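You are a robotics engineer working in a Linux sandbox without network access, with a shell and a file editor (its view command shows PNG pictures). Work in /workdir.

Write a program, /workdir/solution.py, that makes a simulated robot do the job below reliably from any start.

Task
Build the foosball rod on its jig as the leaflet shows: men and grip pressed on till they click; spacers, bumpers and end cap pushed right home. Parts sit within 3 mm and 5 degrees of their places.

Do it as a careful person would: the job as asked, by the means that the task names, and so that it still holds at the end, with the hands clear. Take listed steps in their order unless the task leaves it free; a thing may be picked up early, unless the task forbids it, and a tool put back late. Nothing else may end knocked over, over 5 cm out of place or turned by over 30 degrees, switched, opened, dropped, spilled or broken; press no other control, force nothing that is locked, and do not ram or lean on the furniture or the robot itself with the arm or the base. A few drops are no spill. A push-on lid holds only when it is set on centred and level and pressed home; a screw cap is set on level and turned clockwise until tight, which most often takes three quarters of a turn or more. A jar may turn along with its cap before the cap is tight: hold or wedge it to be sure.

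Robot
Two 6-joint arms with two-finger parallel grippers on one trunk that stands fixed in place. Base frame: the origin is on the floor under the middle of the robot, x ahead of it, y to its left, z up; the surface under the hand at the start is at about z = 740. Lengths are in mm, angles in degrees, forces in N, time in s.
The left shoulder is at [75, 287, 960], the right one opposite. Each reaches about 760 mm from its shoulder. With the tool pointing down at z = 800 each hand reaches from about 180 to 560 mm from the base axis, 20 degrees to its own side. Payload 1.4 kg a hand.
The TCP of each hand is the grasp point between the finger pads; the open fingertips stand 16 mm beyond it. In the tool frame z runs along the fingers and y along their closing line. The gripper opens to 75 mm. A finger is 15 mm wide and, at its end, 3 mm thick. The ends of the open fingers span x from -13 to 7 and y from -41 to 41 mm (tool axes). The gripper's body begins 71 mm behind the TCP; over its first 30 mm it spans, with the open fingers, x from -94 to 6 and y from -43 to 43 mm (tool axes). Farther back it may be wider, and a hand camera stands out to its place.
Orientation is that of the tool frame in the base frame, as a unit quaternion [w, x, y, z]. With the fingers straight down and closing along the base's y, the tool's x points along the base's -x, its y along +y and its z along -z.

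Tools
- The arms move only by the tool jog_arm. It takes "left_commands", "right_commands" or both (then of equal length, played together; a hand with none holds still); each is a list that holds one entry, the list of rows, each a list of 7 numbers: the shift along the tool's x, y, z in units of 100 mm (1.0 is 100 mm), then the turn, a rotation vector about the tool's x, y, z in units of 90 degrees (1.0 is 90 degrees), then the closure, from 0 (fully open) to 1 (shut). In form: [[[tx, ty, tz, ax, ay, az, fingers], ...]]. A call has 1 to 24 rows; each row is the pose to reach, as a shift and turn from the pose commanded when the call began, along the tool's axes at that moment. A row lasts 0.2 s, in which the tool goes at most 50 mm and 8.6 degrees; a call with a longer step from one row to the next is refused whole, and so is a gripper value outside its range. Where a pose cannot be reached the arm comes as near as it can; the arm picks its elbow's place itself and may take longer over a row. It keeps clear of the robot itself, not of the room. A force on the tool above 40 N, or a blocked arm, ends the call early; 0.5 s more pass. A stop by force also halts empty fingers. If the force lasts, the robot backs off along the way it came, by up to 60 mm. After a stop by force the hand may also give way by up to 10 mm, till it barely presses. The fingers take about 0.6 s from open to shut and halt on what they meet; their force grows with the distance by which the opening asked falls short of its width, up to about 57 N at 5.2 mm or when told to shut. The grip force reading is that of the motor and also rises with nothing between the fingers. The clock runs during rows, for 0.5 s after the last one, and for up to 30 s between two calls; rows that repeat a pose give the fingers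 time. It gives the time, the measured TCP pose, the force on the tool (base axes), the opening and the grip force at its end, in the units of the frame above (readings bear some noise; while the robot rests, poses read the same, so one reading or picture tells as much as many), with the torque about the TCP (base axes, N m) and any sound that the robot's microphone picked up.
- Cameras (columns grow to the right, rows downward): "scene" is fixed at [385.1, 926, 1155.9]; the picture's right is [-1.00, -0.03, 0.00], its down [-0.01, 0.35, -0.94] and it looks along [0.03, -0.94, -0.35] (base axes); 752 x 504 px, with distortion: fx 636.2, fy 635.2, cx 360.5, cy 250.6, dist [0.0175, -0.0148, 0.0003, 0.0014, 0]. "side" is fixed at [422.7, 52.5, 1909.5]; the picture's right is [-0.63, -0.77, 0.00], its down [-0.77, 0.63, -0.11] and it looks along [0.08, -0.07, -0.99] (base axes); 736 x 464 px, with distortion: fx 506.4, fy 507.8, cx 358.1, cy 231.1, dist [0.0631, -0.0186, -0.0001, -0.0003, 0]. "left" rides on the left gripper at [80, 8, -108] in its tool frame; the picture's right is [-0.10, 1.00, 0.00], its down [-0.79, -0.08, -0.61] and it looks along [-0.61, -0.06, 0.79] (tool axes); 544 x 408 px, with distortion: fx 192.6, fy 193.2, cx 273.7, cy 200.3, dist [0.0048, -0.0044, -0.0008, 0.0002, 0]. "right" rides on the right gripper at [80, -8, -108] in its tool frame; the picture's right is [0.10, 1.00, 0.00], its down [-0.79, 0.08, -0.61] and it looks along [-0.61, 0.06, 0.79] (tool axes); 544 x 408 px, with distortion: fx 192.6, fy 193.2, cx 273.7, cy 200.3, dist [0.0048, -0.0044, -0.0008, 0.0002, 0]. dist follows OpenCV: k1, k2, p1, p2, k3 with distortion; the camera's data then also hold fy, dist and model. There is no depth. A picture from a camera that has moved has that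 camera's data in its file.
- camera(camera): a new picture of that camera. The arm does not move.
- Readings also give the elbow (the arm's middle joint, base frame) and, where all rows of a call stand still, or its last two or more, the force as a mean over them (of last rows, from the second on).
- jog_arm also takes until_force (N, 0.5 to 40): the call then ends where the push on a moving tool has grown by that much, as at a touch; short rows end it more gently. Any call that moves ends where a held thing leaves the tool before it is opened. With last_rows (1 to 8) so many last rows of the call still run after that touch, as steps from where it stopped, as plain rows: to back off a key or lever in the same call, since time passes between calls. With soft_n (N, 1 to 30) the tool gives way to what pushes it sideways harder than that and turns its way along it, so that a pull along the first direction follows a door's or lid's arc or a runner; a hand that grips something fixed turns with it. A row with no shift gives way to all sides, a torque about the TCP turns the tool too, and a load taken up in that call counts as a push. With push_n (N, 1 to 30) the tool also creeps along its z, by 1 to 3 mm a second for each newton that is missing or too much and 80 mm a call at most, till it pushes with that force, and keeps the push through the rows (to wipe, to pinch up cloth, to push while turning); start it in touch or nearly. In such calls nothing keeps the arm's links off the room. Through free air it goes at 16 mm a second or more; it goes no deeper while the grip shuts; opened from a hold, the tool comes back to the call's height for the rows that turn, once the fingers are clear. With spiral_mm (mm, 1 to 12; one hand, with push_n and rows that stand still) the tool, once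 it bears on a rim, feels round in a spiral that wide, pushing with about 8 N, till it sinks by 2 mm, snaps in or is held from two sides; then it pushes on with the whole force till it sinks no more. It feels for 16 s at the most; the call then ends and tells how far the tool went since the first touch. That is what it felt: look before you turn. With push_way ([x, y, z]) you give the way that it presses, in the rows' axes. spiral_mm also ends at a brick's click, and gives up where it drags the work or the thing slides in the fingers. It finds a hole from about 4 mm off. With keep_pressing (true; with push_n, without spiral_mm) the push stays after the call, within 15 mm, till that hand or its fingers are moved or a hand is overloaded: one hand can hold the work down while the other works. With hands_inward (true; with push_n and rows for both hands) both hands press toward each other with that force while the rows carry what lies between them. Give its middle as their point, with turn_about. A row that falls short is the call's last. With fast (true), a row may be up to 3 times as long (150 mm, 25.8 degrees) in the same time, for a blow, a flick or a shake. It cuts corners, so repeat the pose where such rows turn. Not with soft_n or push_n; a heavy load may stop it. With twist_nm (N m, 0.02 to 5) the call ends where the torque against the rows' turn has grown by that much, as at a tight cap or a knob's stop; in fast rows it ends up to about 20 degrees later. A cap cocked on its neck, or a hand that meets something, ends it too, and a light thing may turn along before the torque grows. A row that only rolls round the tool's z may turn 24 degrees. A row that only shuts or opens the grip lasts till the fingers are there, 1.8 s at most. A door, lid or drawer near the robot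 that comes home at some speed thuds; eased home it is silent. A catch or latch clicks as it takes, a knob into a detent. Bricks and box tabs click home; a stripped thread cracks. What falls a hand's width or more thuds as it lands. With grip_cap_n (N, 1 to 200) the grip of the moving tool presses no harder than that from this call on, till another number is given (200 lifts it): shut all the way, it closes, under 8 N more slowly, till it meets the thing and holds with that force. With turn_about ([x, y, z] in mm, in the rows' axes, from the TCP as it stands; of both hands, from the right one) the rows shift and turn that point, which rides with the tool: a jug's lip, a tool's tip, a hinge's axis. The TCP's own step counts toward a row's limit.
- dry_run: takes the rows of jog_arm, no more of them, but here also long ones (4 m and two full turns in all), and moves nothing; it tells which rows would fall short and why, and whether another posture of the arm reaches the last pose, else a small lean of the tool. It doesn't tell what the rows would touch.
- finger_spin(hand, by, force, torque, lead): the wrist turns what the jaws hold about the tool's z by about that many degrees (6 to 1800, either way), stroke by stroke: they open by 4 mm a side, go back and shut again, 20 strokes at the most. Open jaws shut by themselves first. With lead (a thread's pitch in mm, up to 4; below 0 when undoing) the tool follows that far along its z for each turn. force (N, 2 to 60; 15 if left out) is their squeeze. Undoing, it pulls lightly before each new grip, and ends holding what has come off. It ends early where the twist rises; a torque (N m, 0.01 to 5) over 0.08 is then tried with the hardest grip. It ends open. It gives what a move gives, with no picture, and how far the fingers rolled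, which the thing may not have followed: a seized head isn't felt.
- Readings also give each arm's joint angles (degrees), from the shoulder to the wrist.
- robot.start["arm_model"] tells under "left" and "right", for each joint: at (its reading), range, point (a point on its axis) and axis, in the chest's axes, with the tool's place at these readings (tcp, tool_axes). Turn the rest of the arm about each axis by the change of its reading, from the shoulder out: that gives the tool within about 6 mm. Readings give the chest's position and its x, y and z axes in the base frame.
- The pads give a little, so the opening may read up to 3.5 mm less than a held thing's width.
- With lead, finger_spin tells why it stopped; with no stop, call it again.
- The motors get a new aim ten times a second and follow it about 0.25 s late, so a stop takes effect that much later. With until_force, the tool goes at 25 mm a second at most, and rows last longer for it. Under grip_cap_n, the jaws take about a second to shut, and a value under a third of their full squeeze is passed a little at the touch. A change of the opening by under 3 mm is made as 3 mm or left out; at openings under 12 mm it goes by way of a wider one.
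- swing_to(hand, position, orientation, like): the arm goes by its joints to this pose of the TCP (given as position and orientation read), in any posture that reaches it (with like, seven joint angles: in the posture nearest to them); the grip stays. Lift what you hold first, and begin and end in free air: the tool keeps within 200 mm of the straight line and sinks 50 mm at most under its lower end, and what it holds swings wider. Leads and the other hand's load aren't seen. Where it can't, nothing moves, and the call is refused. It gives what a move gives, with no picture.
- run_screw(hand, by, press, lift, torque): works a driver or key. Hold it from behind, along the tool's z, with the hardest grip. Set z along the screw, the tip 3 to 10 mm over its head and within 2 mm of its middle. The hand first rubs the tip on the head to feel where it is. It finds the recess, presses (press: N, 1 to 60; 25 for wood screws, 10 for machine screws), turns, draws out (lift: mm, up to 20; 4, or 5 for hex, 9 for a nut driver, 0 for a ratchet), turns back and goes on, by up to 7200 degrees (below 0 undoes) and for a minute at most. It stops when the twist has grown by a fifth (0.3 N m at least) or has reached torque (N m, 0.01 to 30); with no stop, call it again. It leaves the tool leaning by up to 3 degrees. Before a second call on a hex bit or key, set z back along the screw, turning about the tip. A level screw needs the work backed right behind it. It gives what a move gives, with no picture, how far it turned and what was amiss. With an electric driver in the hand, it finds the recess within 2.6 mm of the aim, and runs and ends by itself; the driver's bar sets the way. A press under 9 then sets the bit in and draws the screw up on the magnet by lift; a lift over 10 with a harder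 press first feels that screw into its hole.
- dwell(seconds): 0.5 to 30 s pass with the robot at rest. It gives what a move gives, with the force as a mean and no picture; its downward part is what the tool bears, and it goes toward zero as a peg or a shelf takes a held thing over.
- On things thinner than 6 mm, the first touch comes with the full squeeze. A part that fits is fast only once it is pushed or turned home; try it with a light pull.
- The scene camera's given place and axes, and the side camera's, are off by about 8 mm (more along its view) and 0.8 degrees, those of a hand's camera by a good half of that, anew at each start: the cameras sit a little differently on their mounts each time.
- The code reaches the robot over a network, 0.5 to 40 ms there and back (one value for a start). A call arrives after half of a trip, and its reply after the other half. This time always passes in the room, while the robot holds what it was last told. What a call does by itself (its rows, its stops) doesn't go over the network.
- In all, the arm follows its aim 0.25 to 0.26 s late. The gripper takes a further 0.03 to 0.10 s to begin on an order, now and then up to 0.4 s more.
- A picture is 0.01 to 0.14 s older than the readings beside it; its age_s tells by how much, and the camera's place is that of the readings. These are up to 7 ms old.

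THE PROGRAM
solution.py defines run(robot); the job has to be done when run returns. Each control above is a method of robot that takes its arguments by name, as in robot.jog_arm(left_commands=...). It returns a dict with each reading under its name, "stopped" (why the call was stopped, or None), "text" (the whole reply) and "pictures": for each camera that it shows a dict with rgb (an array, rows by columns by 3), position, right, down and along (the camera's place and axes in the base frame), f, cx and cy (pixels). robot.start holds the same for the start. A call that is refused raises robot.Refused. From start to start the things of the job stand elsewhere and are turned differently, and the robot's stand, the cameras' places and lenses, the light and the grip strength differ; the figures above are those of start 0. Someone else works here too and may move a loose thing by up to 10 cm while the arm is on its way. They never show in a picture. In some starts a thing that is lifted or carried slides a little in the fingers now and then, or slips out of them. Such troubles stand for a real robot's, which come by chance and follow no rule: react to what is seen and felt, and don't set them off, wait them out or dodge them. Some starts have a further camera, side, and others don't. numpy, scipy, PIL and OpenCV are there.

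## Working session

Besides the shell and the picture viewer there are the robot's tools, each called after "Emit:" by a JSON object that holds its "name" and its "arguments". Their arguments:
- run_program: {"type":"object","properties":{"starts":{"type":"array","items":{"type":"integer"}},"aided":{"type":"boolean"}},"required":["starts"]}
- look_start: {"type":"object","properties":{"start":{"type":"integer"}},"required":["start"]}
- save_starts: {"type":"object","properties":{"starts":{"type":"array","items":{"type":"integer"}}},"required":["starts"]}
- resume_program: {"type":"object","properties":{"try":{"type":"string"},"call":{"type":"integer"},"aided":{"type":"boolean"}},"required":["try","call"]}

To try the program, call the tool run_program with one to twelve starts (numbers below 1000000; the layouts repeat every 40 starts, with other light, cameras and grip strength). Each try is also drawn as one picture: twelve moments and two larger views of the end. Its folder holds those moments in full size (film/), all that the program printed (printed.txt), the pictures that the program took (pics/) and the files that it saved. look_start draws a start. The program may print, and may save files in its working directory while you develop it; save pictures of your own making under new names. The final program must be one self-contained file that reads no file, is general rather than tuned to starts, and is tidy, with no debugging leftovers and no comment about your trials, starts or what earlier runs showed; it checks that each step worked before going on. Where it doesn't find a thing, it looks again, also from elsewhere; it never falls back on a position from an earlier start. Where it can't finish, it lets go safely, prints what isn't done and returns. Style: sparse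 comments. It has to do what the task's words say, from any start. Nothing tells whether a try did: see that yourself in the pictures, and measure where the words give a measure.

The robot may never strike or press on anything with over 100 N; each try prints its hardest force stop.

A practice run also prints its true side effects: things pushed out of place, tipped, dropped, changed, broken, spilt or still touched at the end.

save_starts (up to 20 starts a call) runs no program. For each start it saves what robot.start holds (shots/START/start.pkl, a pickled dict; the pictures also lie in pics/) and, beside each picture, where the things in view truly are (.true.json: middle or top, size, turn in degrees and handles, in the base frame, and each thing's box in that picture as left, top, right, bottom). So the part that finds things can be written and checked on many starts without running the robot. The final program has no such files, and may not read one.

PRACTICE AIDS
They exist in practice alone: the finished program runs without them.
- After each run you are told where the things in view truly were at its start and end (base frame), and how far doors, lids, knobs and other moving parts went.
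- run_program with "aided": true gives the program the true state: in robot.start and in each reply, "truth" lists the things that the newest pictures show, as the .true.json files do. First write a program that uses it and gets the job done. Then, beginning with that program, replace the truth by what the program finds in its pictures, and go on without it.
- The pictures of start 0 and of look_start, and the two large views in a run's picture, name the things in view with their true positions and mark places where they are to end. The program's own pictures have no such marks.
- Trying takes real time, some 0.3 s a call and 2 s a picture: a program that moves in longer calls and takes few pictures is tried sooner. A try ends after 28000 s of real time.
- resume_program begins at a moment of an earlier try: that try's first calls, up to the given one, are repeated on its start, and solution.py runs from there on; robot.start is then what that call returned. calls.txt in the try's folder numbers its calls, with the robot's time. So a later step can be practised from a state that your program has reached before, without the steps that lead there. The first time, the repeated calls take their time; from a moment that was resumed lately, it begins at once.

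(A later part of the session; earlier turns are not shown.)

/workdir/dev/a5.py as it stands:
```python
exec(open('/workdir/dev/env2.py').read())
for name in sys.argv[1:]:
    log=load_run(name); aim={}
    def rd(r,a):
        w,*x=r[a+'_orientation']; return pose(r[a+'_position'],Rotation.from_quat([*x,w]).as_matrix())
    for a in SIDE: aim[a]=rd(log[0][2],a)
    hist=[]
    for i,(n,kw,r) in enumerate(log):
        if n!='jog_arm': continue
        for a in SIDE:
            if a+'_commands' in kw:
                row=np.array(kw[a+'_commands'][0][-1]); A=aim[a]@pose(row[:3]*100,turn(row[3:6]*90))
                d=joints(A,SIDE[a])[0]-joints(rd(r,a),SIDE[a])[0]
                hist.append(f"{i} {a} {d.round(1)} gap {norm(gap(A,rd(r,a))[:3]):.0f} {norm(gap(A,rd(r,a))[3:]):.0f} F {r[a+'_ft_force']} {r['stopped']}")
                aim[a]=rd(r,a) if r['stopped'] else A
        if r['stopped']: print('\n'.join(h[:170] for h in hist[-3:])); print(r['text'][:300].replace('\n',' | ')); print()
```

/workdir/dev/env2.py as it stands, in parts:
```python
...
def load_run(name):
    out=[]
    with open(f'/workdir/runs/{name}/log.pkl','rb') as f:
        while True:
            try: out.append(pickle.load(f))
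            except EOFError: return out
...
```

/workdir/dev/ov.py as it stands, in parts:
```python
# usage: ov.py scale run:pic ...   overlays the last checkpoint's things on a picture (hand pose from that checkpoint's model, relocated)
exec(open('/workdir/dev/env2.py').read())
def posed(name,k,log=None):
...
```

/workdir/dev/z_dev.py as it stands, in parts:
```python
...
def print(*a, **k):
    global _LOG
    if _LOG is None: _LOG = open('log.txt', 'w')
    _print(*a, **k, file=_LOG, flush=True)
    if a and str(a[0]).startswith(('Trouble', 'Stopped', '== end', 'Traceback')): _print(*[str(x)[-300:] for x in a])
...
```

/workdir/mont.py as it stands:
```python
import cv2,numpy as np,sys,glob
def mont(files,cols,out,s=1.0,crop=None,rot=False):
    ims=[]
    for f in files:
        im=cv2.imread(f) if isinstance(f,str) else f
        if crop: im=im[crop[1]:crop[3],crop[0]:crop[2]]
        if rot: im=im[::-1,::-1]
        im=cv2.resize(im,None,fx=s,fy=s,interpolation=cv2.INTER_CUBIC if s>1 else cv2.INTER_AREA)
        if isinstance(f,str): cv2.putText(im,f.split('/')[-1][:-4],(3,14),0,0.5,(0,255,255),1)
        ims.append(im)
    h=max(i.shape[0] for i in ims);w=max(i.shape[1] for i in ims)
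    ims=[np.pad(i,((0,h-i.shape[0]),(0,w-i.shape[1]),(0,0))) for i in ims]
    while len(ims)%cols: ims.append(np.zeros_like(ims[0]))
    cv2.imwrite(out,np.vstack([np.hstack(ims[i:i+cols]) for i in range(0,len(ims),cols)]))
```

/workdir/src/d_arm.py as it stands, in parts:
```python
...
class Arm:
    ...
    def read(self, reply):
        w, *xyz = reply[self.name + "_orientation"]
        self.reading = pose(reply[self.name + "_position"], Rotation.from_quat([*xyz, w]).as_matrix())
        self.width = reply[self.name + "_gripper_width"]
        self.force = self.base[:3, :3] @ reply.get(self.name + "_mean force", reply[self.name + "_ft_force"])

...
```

View /workdir/v/a.png

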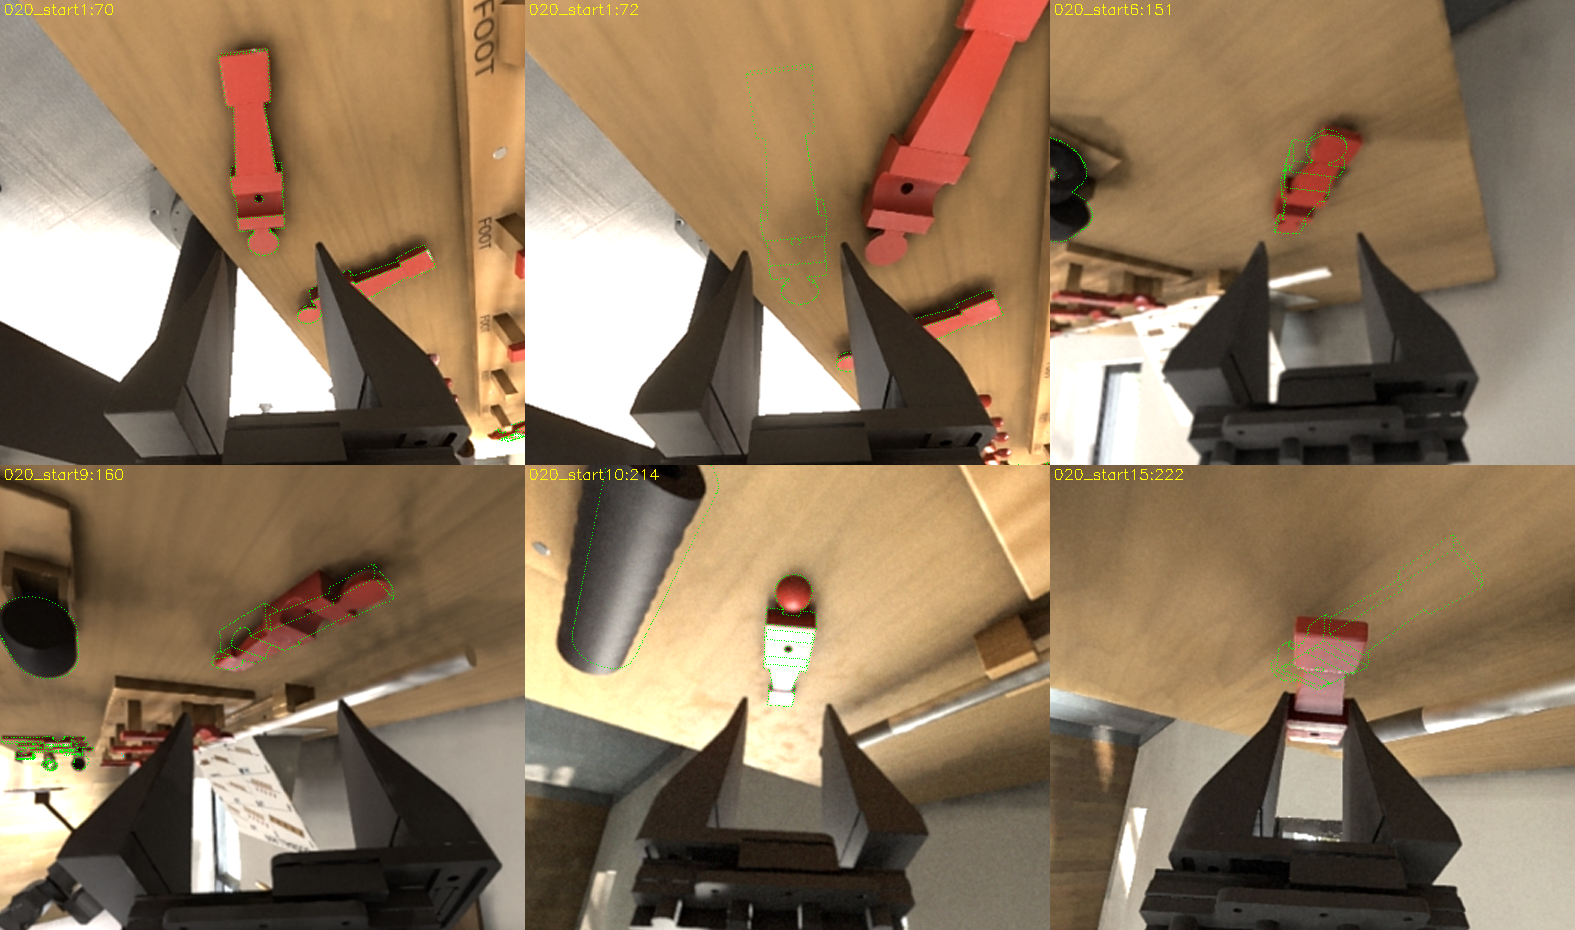

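```bash
cd /workdir; f(){ sed -e 's/array(//g' -e 's/  */ /g' | grep -v 'travel\|settle' | sed 's/ sd .*//' | cut -c1-150; }; echo 7; grep -m1 -B12 Trouble runs/020_start7/log.txt | f; echo 11; grep -m1 -B14 -A50 'rod grasp' runs/020_start11/log.txt | f | grep -v 'look '; echo 14; grep -m1 -B40 -A14 Trouble runs/020_start14/log.txt | f | grep -v 'look '
```

```text
7
== checkpoint 255 t=336.6 cpu=36
restage striped at [ 16. -434. -1.] right grasp 90 cost 3.9
 [pic 257] look right 0.36 300 [-2.6 3.2 1.3 -0.1 0.2 -0. ]
 refind 0.44 292 [ 5.4 -1.5 -1.3 -0.3 -0. -0.3]
 [pic 259] look right 0.28 228 [ 2.6 -1.9 -1. -0.2 -0.2 -0.1]
 refind 0.45 314 [-0.2 -2. -0.2 0.3 0.1 0. ]
 gripped 28.9 56.7 [ 1.2 0.1 0.2 -0.1 -0.2 0. ]
 [pic 267] in hand 0.40 433 [-0.3 0.7 1. 0. 10.5 0.2]
 look right 0.33 254 [ 2.8 -0.9 -0.7 -0.1 -0.2 -0.1]
Trouble with the rod: there is no place to put the striped.
11
 refind 0.62 245 [-1.1 0.3 0.3 -0. 0.4 -0.2]
 gripped 29.4 51.0 [ 1.6 0. 1.3 0. -0.4 -0.1]
 [pic 274] in hand 0.57 251 [ 0.3 -1.1 -1.2 0. -0.4 -0.2]
 stage at [-135. 20. 0.] [ 0. 0. -45.] 0.8415772877670279
 [pic 278] in hand 0.54 250 [-0. -1. -0.6 0. -0.8 0. ]
 refind 0.62 216 [ 1.7 -1.2 -0.6 -0.5 1. 0.2]
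== checkpoint 283 t=371.9 cpu=40
rod grasp left [np.float64(180.0), np.float64(20.0), np.float64(0.0), np.float64(1.0), np.float64(0.803783473005637)]
rod grasp right [np.float64(180.0), np.float64(20.0), np.float64(0.0), np.float64(1.0), np.float64(0.8575462840165551)]
 rod 0.48 447 [ 1.2 0.4 0.2 -0. 0. -0.2] at [ 85.2 0.4 -17.2 -0. 0. -0.2]
 rod 0.41 438 [ 0.4 -0.1 -0.5 -0.1 -0. -0. ] at [ 85.6 0.3 -17.7 -0.1 0. -0.2]
 gripped [(15.4, [-1.14, 0.38, 1.55])), (15.4, [-0. , 0.24, 1.18]))]
 rod 0.42 367 [ 0.5 0.6 -1.1 0.1 -0. -0.3] at [ 1.5 1.6 31.3 0.1 -0.2 0.2]
 rod 0.47 366 [ 0.8 0.6 -1.2 -0. -0. 0. ] at [1.5 1.7 8.3 0. 0. 0.3]
 rod 0.46 365 [ 0.4 0. -1.2 -0.1 0. -0. ] at [ 1.2 0.8 8.2 -0.2 0.7 0.2]
 rod 0.47 369 [ 0.4 0.4 -1. -0.1 -0. -0. ] at [ 1.6 0.5 9. -0.3 1.2 0.2]
 rod 0.46 368 [ 0.3 0.4 -0.8 -0.1 0. 0. ] at [ 0.1 0.5 8.2 -0.1 1.8 0.2]
 rod 0.46 376 [ 0.4 0.2 -0.8 0. 0. 0.1] at [ 1.6 -0.7 -1. -0.4 1.7 -0. ]
 rod 0.45 380 [ 0.2 0.3 -0.6 -0. 0. 0. ] at [0.1 0.1 9.8 0.1 1.2 0.2]
 rod 0.45 378 [ 0.2 0.1 -0.5 -0. 0. -0. ] at [0.5 0. 9.3 0.2 1.1 0.2]
 rod 0.45 375 [ 0.3 0.5 -0.5 0. 0. 0. ] at [ 2.3 0.3 -2.5 -0.3 0.9 0.1]
 rod 0.47 377 [ 0. -0.2 -0.3 -0. 0. -0.1] at [-0.7 0.7 8.4 0. 1.5 0. ]
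14
 refind 0.69 247 [ 0.8 0.2 -0.7 -0.6 -1.3 0. ]
 left at [ 2.5 0.1 -1.4 -0.5 -1.1 -0. ]
== checkpoint 183 t=238.8 cpu=29
plain at [ 3. -240.] -0 right grasp 4 -> 0
 refind 0.69 231 [-1.1 -0.4 0. -0.1 0.3 -0.1]
 refind 0.67 255 [ 0.2 0.1 0.3 0.1 -0.2 0. ]
 gripped 29.4 56.1 [ 0.3 0.5 -1.4 0.1 0. 0.1]
 [pic 193] in hand 0.67 250 [ 0.3 0.4 -0.7 -0. 0.3 0.2]
 [pic 195] in hand 0.67 249 [ 0.3 0.4 -0.6 0. 0.2 0.2]
 [pic 201] in hand 0.69 250 [ 0.3 0.4 -0.7 0.1 0.3 0.1]
 over [ 0.2 0.5 8. 0.8 -1.8 0.5]
 [pic 203] in hand 0.69 248 [ 0.3 0.5 -0.7 -0. 0.3 0.2]
 down [-5.3 -2. 2.8 0.6 -0.5 0.5] [-0.8 0.3 1.1]
 [pic 209] in hand 0.69 249 [ 0.3 0.4 -0.6 0.2 0.2 0.2]
 over [ 0. -0.1 1. 1.5 -3.4 0.4]
 [pic 211] in hand 0.68 268 [ 0.3 0.4 -0.6 0.3 0.2 0.1]
 down [-0.3 0.4 2.7 1.8 -3.5 0.9] [ 0.1 -0.2 2.6]
 [pic 216] in hand 0.69 250 [ 0.4 0.4 -0.7 0. 0.3 0.2]
 over [ 0.3 0.3 0.3 2.2 -4.1 0.8]
 [pic 218] in hand 0.68 268 [ 0.3 0.4 -0.6 0.3 0.8 0.2]
 down [ 0.5 -0.1 2.8 2. -3.7 0.5] [1.3 0.7 3.7]
 refind 0.32 281 [-0. -2.5 0. -0.7 0.6 1.3]
Trouble with the plain shells: the plain isn't where it was expected.
 shell plain [ 35. -235.] 0 match 0.51 fit 0.27 110 [ 2.3 -1.1 0.5 0.1 -0.7 0.6]
 shell plain [ 57.5 227.5] 12 match 0.47 fit 0.29 103 [-5. 5.4 0. 0.2 -0.4 -7. ]
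```

```bash
cd /workdir; f(){ sed -e 's/array(//g' -e 's/  */ /g' | grep -v 'travel\|settle' | sed 's/ sd .*//' | cut -c1-150; }; echo 16; grep -m1 -B100 Trouble runs/020_start16/log.txt | f | grep -v '^ look \|press' | tail -42; echo 1; grep -m1 -B8 'Trouble with the right b' runs/020_start1/log.txt | f; echo 5;  grep -m1 -B14 'Trouble' runs/020_start5/log.txt | f
```

```text
16
 over [-1.3 -1.5 -0.8 0.1 1.9 -0.8]
 [pic 346] in hand 0.52 224 [-0.5 -0.7 -0.8 -0.2 -0. -0.3]
 over [-0.5 -1.2 0.7 -0.3 1.2 -0.7]
 [pic 348] in hand 0.48 227 [-0.2 -0.6 -1.1 -0.3 -0. -0.3]
 down [ 0.8 0.2 0.8 0.1 1.7 -0.6] [-0.8 0.2 2.8]
 HEARD 349 heard: snap
 [pic 354] look left 0.56 900 [ 0.2 -1.6 1. -0. 0.1 -0.2]
 refind 0.68 205 [-0.1 1.6 -1. 0.1 -1.7 -0.8]
 left at [ 0.9 -0.1 -0.4 0.1 -0.5 -1.3]
== checkpoint 354 t=446.8 cpu=47
striped at [-150. -161.] 1 right grasp 7 -> 2
 [pic 357] look right 0.55 900 [ 0.1 -0.4 -0.6 0. 0.3 0.1]
 refind 0.69 225 [ 2.1 -0.3 -1.1 -0.2 -1.4 -0.5]
 [pic 359] look right 0.58 900 [ 1. -1. 0.8 0. -0.1 -0.2]
 refind 0.64 225 [ 0.7 -0.4 -0.1 -0.1 0. 0. ]
 gripped 29.2 53.1 [ 0.4 0.4 -0.8 -1. -1.2 -0.5]
 [pic 367] in hand 0.58 397 [ 0.6 0.2 -0.7 0.1 0.7 0.1]
 [pic 369] in hand 0.53 397 [-0. 0.2 -0.5 -0.2 -0.4 0.2]
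 [pic 371] in hand 0.47 396 [0.9 0.2 0.7 0.1 1.7 0.1]
 over [-0.1 0.2 -1.7 -0.2 2. -0.4]
 [pic 373] in hand 0.53 399 [-0.1 0.2 -0.2 0.1 -0.4 0.3]
 down [ 2. -0.6 2. 0.2 -2.1 -0.4] [ 2.8 2.5 -0.4]
 STOP stopped in row 2 (right hand): the arm was blocked; the commanded pose is now the measured one
 [pic 382] in hand 0.43 393 [0.9 0.2 0.4 0.5 2.4 0.1]
 over [-3.2 -0.1 -3.5 -1.3 4.8 0.1]
 [pic 387] in hand 0.63 390 [0.7 0.2 0.4 0.3 6.8 0. ]
 over [-2.4 0.4 -1.3 -0.7 6.8 0.5]
 [pic 389] in hand 0.62 391 [ 0.8 0.2 0.3 0.2 6.9 -0.1]
 over [-0.2 -1.5 -0.4 -0.8 2.5 0.7]
 [pic 391] in hand 0.52 397 [-0.4 0.1 -0.5 0.1 0.3 0.6]
 down [ 0.8 1.2 6.1 -0.6 -4.8 0.7] [-1. -0.5 4. ]
 STOP stopped in row 4 (right hand): the arm was blocked; the commanded pose is now the measured one
 [pic 399] in hand 0.65 406 [ 1.3 0.1 -0.9 0.6 5.3 -0.1]
 over [-3.1 -0.1 -3.7 -1.1 5.6 -0. ]
 [pic 405] in hand 0.63 389 [ 0.4 0.2 -0.1 0.1 7.6 0.1]
 over [-2. 1.6 0.2 -0.6 3.7 0.7]
 [pic 407] in hand 0.64 406 [ 1.5 0.2 -1.2 0.1 5.4 -0.2]
 over [-1.8 -0.9 -1.4 -0.7 -0.4 0.8]
 [pic 409] in hand 0.64 399 [ 1.3 0.1 -0.9 0.6 5.3 -0. ]
 down [ 0.2 2. 2.3 -0.7 1.2 0.4] [0.1 0.9 3.7]
 STOP stopped in row 4 (right hand): the arm was blocked; the commanded pose is now the measured one
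Trouble with the striped shells: a striped shell doesn't click.
1
 drive 0 6 5.9 [ 0.1 -2.1 -1.4 -0.2 -0.3] [ 0.14 -0.54 -0.11] 26.8 
 drive 3 6 -14.0 [-1.3 3.2 2.3 -0.3 1.6] [-0.18 -0.3 -0.1 ] 26.8 
 drive 6 5 -14.4 [-1.4 3.5 0.7 0.5 -0. ] [-2.17 -7.6 3.04] 26.8 
 drive 9 5 -14.4 [-1.8 4.3 0.8 1. -0.2] [ -2.18 -11.2 3.07] 26.8 
 drive 12 5 -14.3 [-2.2 5.3 0.8 1. -0. ] [ -1.4 -14.57 3.48] 26.6 
 drive 14 5 -14.1 [-2.4 5.2 0.9 1. -0.1] [ -1.81 -16.71 4. ] 26.4 
 [pic 568] look right 0.54 900 [ 0.3 -0.2 0.3 -0. -0. -0. ]
 refind 0.21 40 [-0.1 -2.3 -0. 0. 0. -0. ]
Trouble with the right bumper: the bumper isn't where it was expected.
5
 drive 0.0 12 182.5 [-0.2 -0.5 -0.1 -0.2 0.9] [ 3.07 2.6 -2.29] 27.4 
 drive 1.6 24 155.9 [-0.8 2. -1.5 -0.2 -0.2] [ 2.85 2.65 -1.8 ] 27.4 
 drive 1.7 45 111.2 [-2.9 5.5 -1.4 -0.4 0.2] [ 3.38 2.96 -2. ] 27.4 
 drive 2.0 45 65.5 [-4.5 7.3 -1.6 -0.2 0.3] [ 2.9 3.12 -2.44] 27.4 
 drive 2.1 45 14.8 [-9. 8.3 -2. 0.6 0. ] [ 2.41 1.71 -2.78] 27.4 
 drive 0.7 15 8.7 [-8.8 7. -0.8 0.9 1.5] [ 2.88 3.18 -2.27] 27.4 
 drive 3.7 8 -5.5 [-9.4 8.9 -2. 0.8 -0. ] [ 2.14 3.92 -2.59] 27.4 
 drive 2.9 5 -5.5 [-9.1 8.3 -1.5 0.9 0.5] [ 1.57 5.68 -2.38] 27.4 
 drive 5.9 5 -6.2 [-9.7 8.8 -1.8 0.8 0.6] [ 2.54 8.64 -2.66] 27.4 
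 drive 8.9 5 -6.6 [-10. 9.9 -1.6 0.9 0.5] [ 0.83 12.06 -2.76] 27.4 
 drive 11.9 5 -7.1 [-10.5 11.4 -1.8 0.5 0.4] [ 1.74 15.15 -2.82] 27.4 
 drive 14 5 -7.5 [-10.3 12.1 -1.7 0.5 0.4] [ 0.33 17.74 -2.21] 27.4 
 [pic 716] look left 0.39 900 [-0.9 1. 0.1 -0. -0.1 0. ]
 refind 0.12 59 [ 0.2 1.4 0.1 0. -0. -0. ]
Trouble with the left bumper: the bumper isn't where it was expected.
```

```bash
cd /workdir; cat > dev/pic.py <<'E'
# usage: pic.py scale x0,y0,x1,y1 run:pic[,pic..] ...
exec(open('/workdir/dev/env2.py').read())
s=float(sys.argv[1]); x0,y0,x1,y1=map(int,sys.argv[2].split(',')); ims=[]
for a in sys.argv[3:]:
    name,ks=a.split(':'); log=load_run(name)
    first=open(f'/workdir/runs/{name}/log.txt').readline()
    off=int(first.split()[2]) if first.startswith('== checkpoint') else 0
    for k in map(int,ks.split(',')):
        while log[k-off][0]!='camera': k+=1
        _,kw,r=log[k-off]; im=r['pictures'][kw['camera']]['rgb'][y0:y1,x0:x1,::-1].astype(float)
        im=cv2.resize((255*(im/255)**0.7).astype(np.uint8),None,fx=s,fy=s,interpolation=cv2.INTER_CUBIC)
        cv2.putText(im,f'{name[9:]}:{k}',(3,14),0,0.5,(0,255,255),1); ims.append(im)
mont(ims,max(1,min(len(ims),int(1620//ims[0].shape[1]))),'/workdir/v/a.png')
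E
grep -B60 -m1 'Trouble' runs/020_start5/log.txt | grep -v 'travel\|settle\|look\|drive' | cut -c1-130 | tail -22; grep -B40 -m1 'Trouble with the right b' runs/020_start1/log.txt | grep -v 'travel\|settle\|look' | cut -c1-130 | head -20; python3 dev/pic.py 1.6 170,90,370,280 020_start1:545,568 020_start5:690,695,716 020_start16:369,371,373,382,391 020_start14:201,203,211,218,220
```

```text
    enter 7 3.2 [-0.18  6.4  -0.26] 23.9 
    enter 9 2.6 [ 0.23  9.5  -0.44] 20.5 
    enter 11 3.6 [-0.16 11.01 -0.63] 20.5 
    enter 13 4.5 [-0.26 11.7   0.38] 20.5 
    enter 16 4.6 [-0.95 14.81 -0.7 ] 20.5 
    enter 19 4.0 [ 0.67 19.3  -0.67] 20.5 
  STOP stopped in row 4 (left hand): the arm was blocked; the commanded pose is now the measured one
    enter 22 1.6 [-0.39  1.8   0.41] 20.5 
    [pic 684]    in hand 0.66 50 [ 0.1  0.   0.4 -0.  -1.1  0. ]
    [pic 689]    in hand 0.68 50 [ 0.  -0.   0.4 -0.  -1.   0. ]
    before [-0.3 -2.3  3.8] [-0.   -1.    0.04]
    [pic 693]    in hand 0.66 50 [ 0.1 -0.   0.5 -0.  -0.8  0. ]
    before [-0.8 -1.2 -0.9] [ 0.01 -1.    0.04]
    [pic 695]    in hand 0.65 48 [ 0.1 -0.   0.5 -0.  -0.6  0. ]
    before [-0.8 -1.1 -0.4] [ 0.01 -1.    0.04]
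    TRUE [ -1.97 478.92  48.52] 
    enter 0 4.3 [ 0.11  1.61 -1.89] 23.2 
    enter 3 5.6 [ 1.12  3.41 -2.37] 23.2 
    enter 5 6.2 [ 2.12  4.8  -1.26] 22.8 
    enter 7 8.3 [ 2.32  4.91 -2.06] 27.4 
    refind 0.12 59 [ 0.2  1.4  0.1  0.  -0.  -0. ]
Trouble with the left bumper: the bumper isn't where it was expected.
    gripped 24.4 10.0 [-2.2 -0.1 -1.3 -0.1  0.9 -0.1]
    [pic 534]    in hand 0.48 62 [ 0.3  0.   0.7 -0.  -1.5 -0. ]
    [pic 537]    in hand 0.79 56 [ 0.4 -0.   1.8 -0.  -2.7 -0. ]
    [pic 539]    in hand 0.82 54 [ 0.4 -0.1  2.   0.  -3.4 -0. ]
    [pic 542]    in hand 0.80 54 [ 0.4 -0.1  1.9 -0.  -3.7 -0. ]
    before [-1.4  0.6 -0.5] [-0.  1. -0.]
    [pic 546]    in hand 0.80 54 [ 0.4 -0.1  2.   0.  -3.4 -0. ]
    before [-0.9  0.   0.2] [-0.  1.  0.]
    [pic 548]    in hand 0.80 56 [ 0.4 -0.1  2.   0.  -3.  -0.1]
    before [-0.8  0.1  0.1] [-0.    1.    0.01]
    TRUE [  -0.75 -479.89   47.4 ] 
    enter 0 1.9 [-0.8  -0.61 -0.18] 24.0 
    enter 3 3.6 [ 0.3  -3.23 -1.96] 24.0 
    enter 5 18.2 [ 0.39 -1.42 -1.48] 26.8 
    drive 0.0 12 170.5 [ 0.8 -2.1 -0.7  0.2 -0. ] [ 1.08 -0.19 -0.22] 26.8 
    drive 0 24 149.6 [ 0.6 -1.9 -1.   0.2 -0.2] [ 1.16 -0.66 -0.79] 26.8 
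    drive 0 45 107.1 [ 0.4 -2.  -0.9  0.  -0.5] [ 1.26 -0.32 -0.73] 26.8 
    drive 0 45 66.0 [ 0.6 -2.2 -1.   0.  -0.3] [-0.54 -0.44 -0.75] 26.8 
    drive 0 45 26.8 [ 0.3 -2.1 -0.9  0.1 -0.3] [ 0.86 -0.8  -0.58] 26.8 
    drive 0 27 5.8 [ 0.1 -2.1 -1.4 -0.2 -0.5] [-0.01 -0.27  0.05] 26.8 
```

View /workdir/v/a.png

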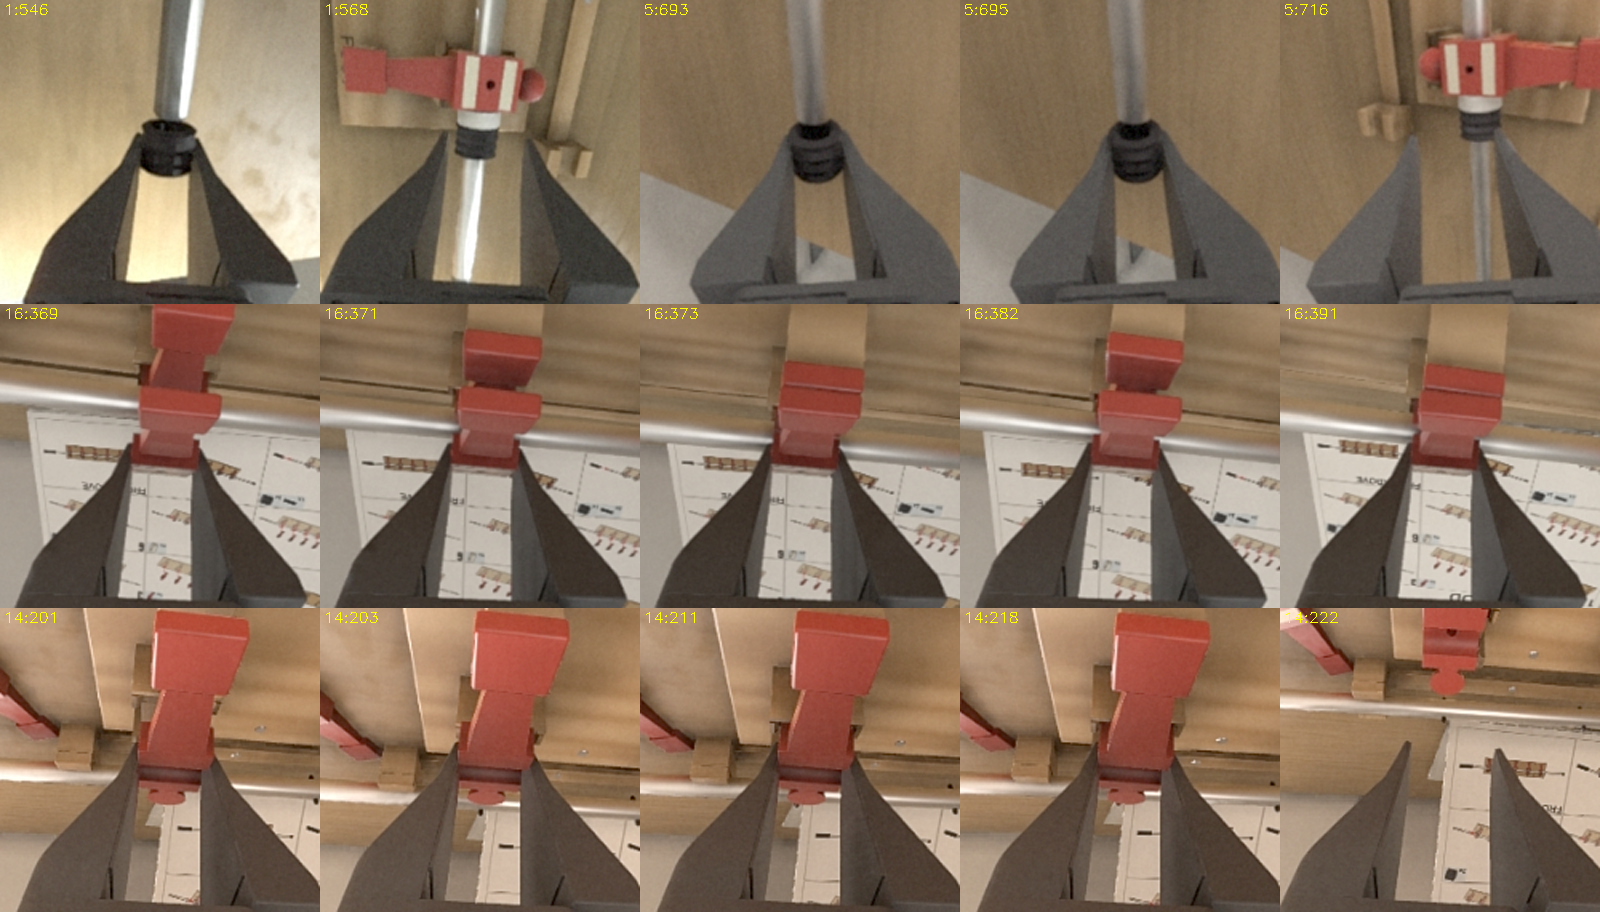

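```bash
cd /workdir; python3 - <<'E'
exec(open('/workdir/dev/env2.py').read())
for name,a,r in (('020_start1','right',range(549,567)),('020_start5','left',range(696,715))):
    log=load_run(name)
    print([(log[k][1].get('grip_cap_n'),log[k][2][a+'_gripper_width'],log[k][2][a+'_gripper_force']) for k in r if log[k][0]=='jog_arm'])
E
python3 dev/a5.py 020_start16 | grep -v '^time' | cut -c1-110; grep -h 'press\|HEARD.*snap' runs/020_start{0,5,12,1,16}/log.txt | grep -A1 HEARD | grep press | tr -s ' ' | tr '\n' ';'; echo; sed -n '/checkpoint 15/,/checkpoint 183/p' runs/020_start14/log.txt | tail -32 | grep -v travel| cut -c1-140
```

```text
[(None, 24.0, 8.4), (None, 24.0, 7.9), (None, 26.8, 16.2), (12, 26.8, 15.4), (12, 26.8, 16.1), (12, 26.8, 16.1), (12, 26.8, 15.5), (12, 26.8, 15.5), (12, 26.8, 15.8), (12, 26.8, 15.8), (12, 26.8, 9.8), (12, 26.8, 9.3), (18, 26.8, 15.2), (24, 26.6, 24.9), (28, 26.4, 24.6), (None, 26.4, 25.2), (None, 26.4, 24.6), (200, 36.4, 0.0)]
[(None, 23.2, 14.4), (None, 23.2, 14.6), (None, 22.8, 14.5), (None, 27.4, 16.5), (12, 27.4, 13.8), (12, 27.4, 12.8), (12, 27.4, 13.4), (12, 27.4, 13.1), (12, 27.4, 12.6), (12, 27.4, 12.8), (12, 27.4, 12.9), (12, 27.4, 12.7), (12, 27.4, 13.1), (np.float64(17.84080326344598), 27.4, 13.5), (np.float64(23.84080326344598), 27.4, 22.3), (28, 27.4, 29.1), (None, 27.4, 28.8), (None, 27.4, 28.9), (200, 36.1, 0.0)]
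328 left [ 0.   1.   0.2  1.7 -0.2 -0. ] gap 17 3 F [0.7, -0.2, 3.2] None
330 left [ 0.2  4.8  2.1  9.3 -1.  -0.1] gap 92 16 F [1.4, -0.5, 10.0] None
331 left [ 0.2  7.   3.8 13.4 -2.   0. ] gap 137 24 F [0.7, -0.2, -0.2] stopped in row 2 (left hand): the arm 

372 right [ 0.2 -0.4  1.5  1.4 -0.5 -0.4] gap 14 3 F [2.8, 2.5, -0.4] None
374 right [-0.1  3.5  3.7 10.2 -2.9 -0.8] gap 102 18 F [4.7, 2.4, 10.9] None
375 right [ 0.2  6.5  3.7 17.4 -4.8 -0.4] gap 157 28 F [-0.6, -0.2, 2.3] stopped in row 2 (right hand): the ar

388 right [ 0.1 -1.1  0.7 -2.5  1.5 -0.3] gap 16 3 F [0.6, 0.4, -0.8] None
390 right [-0.1  0.6  1.2 -0.4  0.6  0.1] gap 14 1 F [-1.0, -0.5, 4.0] None
392 right [ 0.4  4.6  4.9  8.4 -1.8 -0.3] gap 116 18 F [0.7, -0.4, 0.9] stopped in row 4 (right hand): the arm

406 right [ 0.1 -0.9 -0.  -1.2  1.3 -0.2] gap 14 2 F [2.1, 2.2, -1.5] None
408 right [-0.3  0.7  0.5  1.2  0.1  0.2] gap 16 2 F [0.1, 0.9, 3.7] None
410 right [-0.5  5.4  3.1 11.1 -3.3  0.3] gap 120 20 F [-0.2, -1.7, 0.8] stopped in row 4 (right hand): the ar

413 left [-0.6 -2.   1.5 -1.4 -0.8 -0.5] gap 2 2 F [-0.6, -0.9, -0.7] None
414 left [-0.5 -2.1  1.8 -1.7 -1.3 -0.4] gap 2 2 F [0.6, 1.4, 0.9] None
415 right [-35.3 -11.2  -0.7  23.  -13.6 -30.8] gap 196 16 F [1.0, 0.3, 0.6] stopped in row 13 (right hand): t

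 press 17 [-0.1 0.7 16.9]; press 17 [ 0.5 -0.1 16.1]; press 17 [-0.8 -0.6 15.6]; press 17 [-0.9 1.7 0.5]; press 17 [ 0.2 -0.5 2.8]; press 12 [ 1.9 0.1 11.9]; press 17 [ 3. -0.6 16.4]; press 17 [ 2.1 0.8 14.5]; press 17 [ 2.3 -1.2 15.1]; press 17 [-0.7 -1.2 1.8]; press 17 [-0.2 0.3 1. ]; press 12 [ 0.7 -0. 10.7]; press 22 [ 2.4 -1. 18. ]; press 17 [ 1. 0.3 14.9]; press 27 [ 2.9 0.8 22.2]; press 22 [-1.1 -1.1 4.7]; press 22 [-0. 0.3 19.7]; press 12 [-1.1 0.1 10.7]; press 17 [ 1.3 1.1 15.4]; press 17 [ 0.2 -1.1 18.2]; press 17 [-0.1 -0.7 16. ]; press 17 [ 0.3 1.1 16.3]; press 17 [-0.5 0. 14.5]; press 22 [ 0.6 0.4 20.2]; press 17 [ 3.8 -0.1 15.7]; press 17 [ 1.1 1.4 14.3]; press 12 [-0.2 -0.7 11.6];
```

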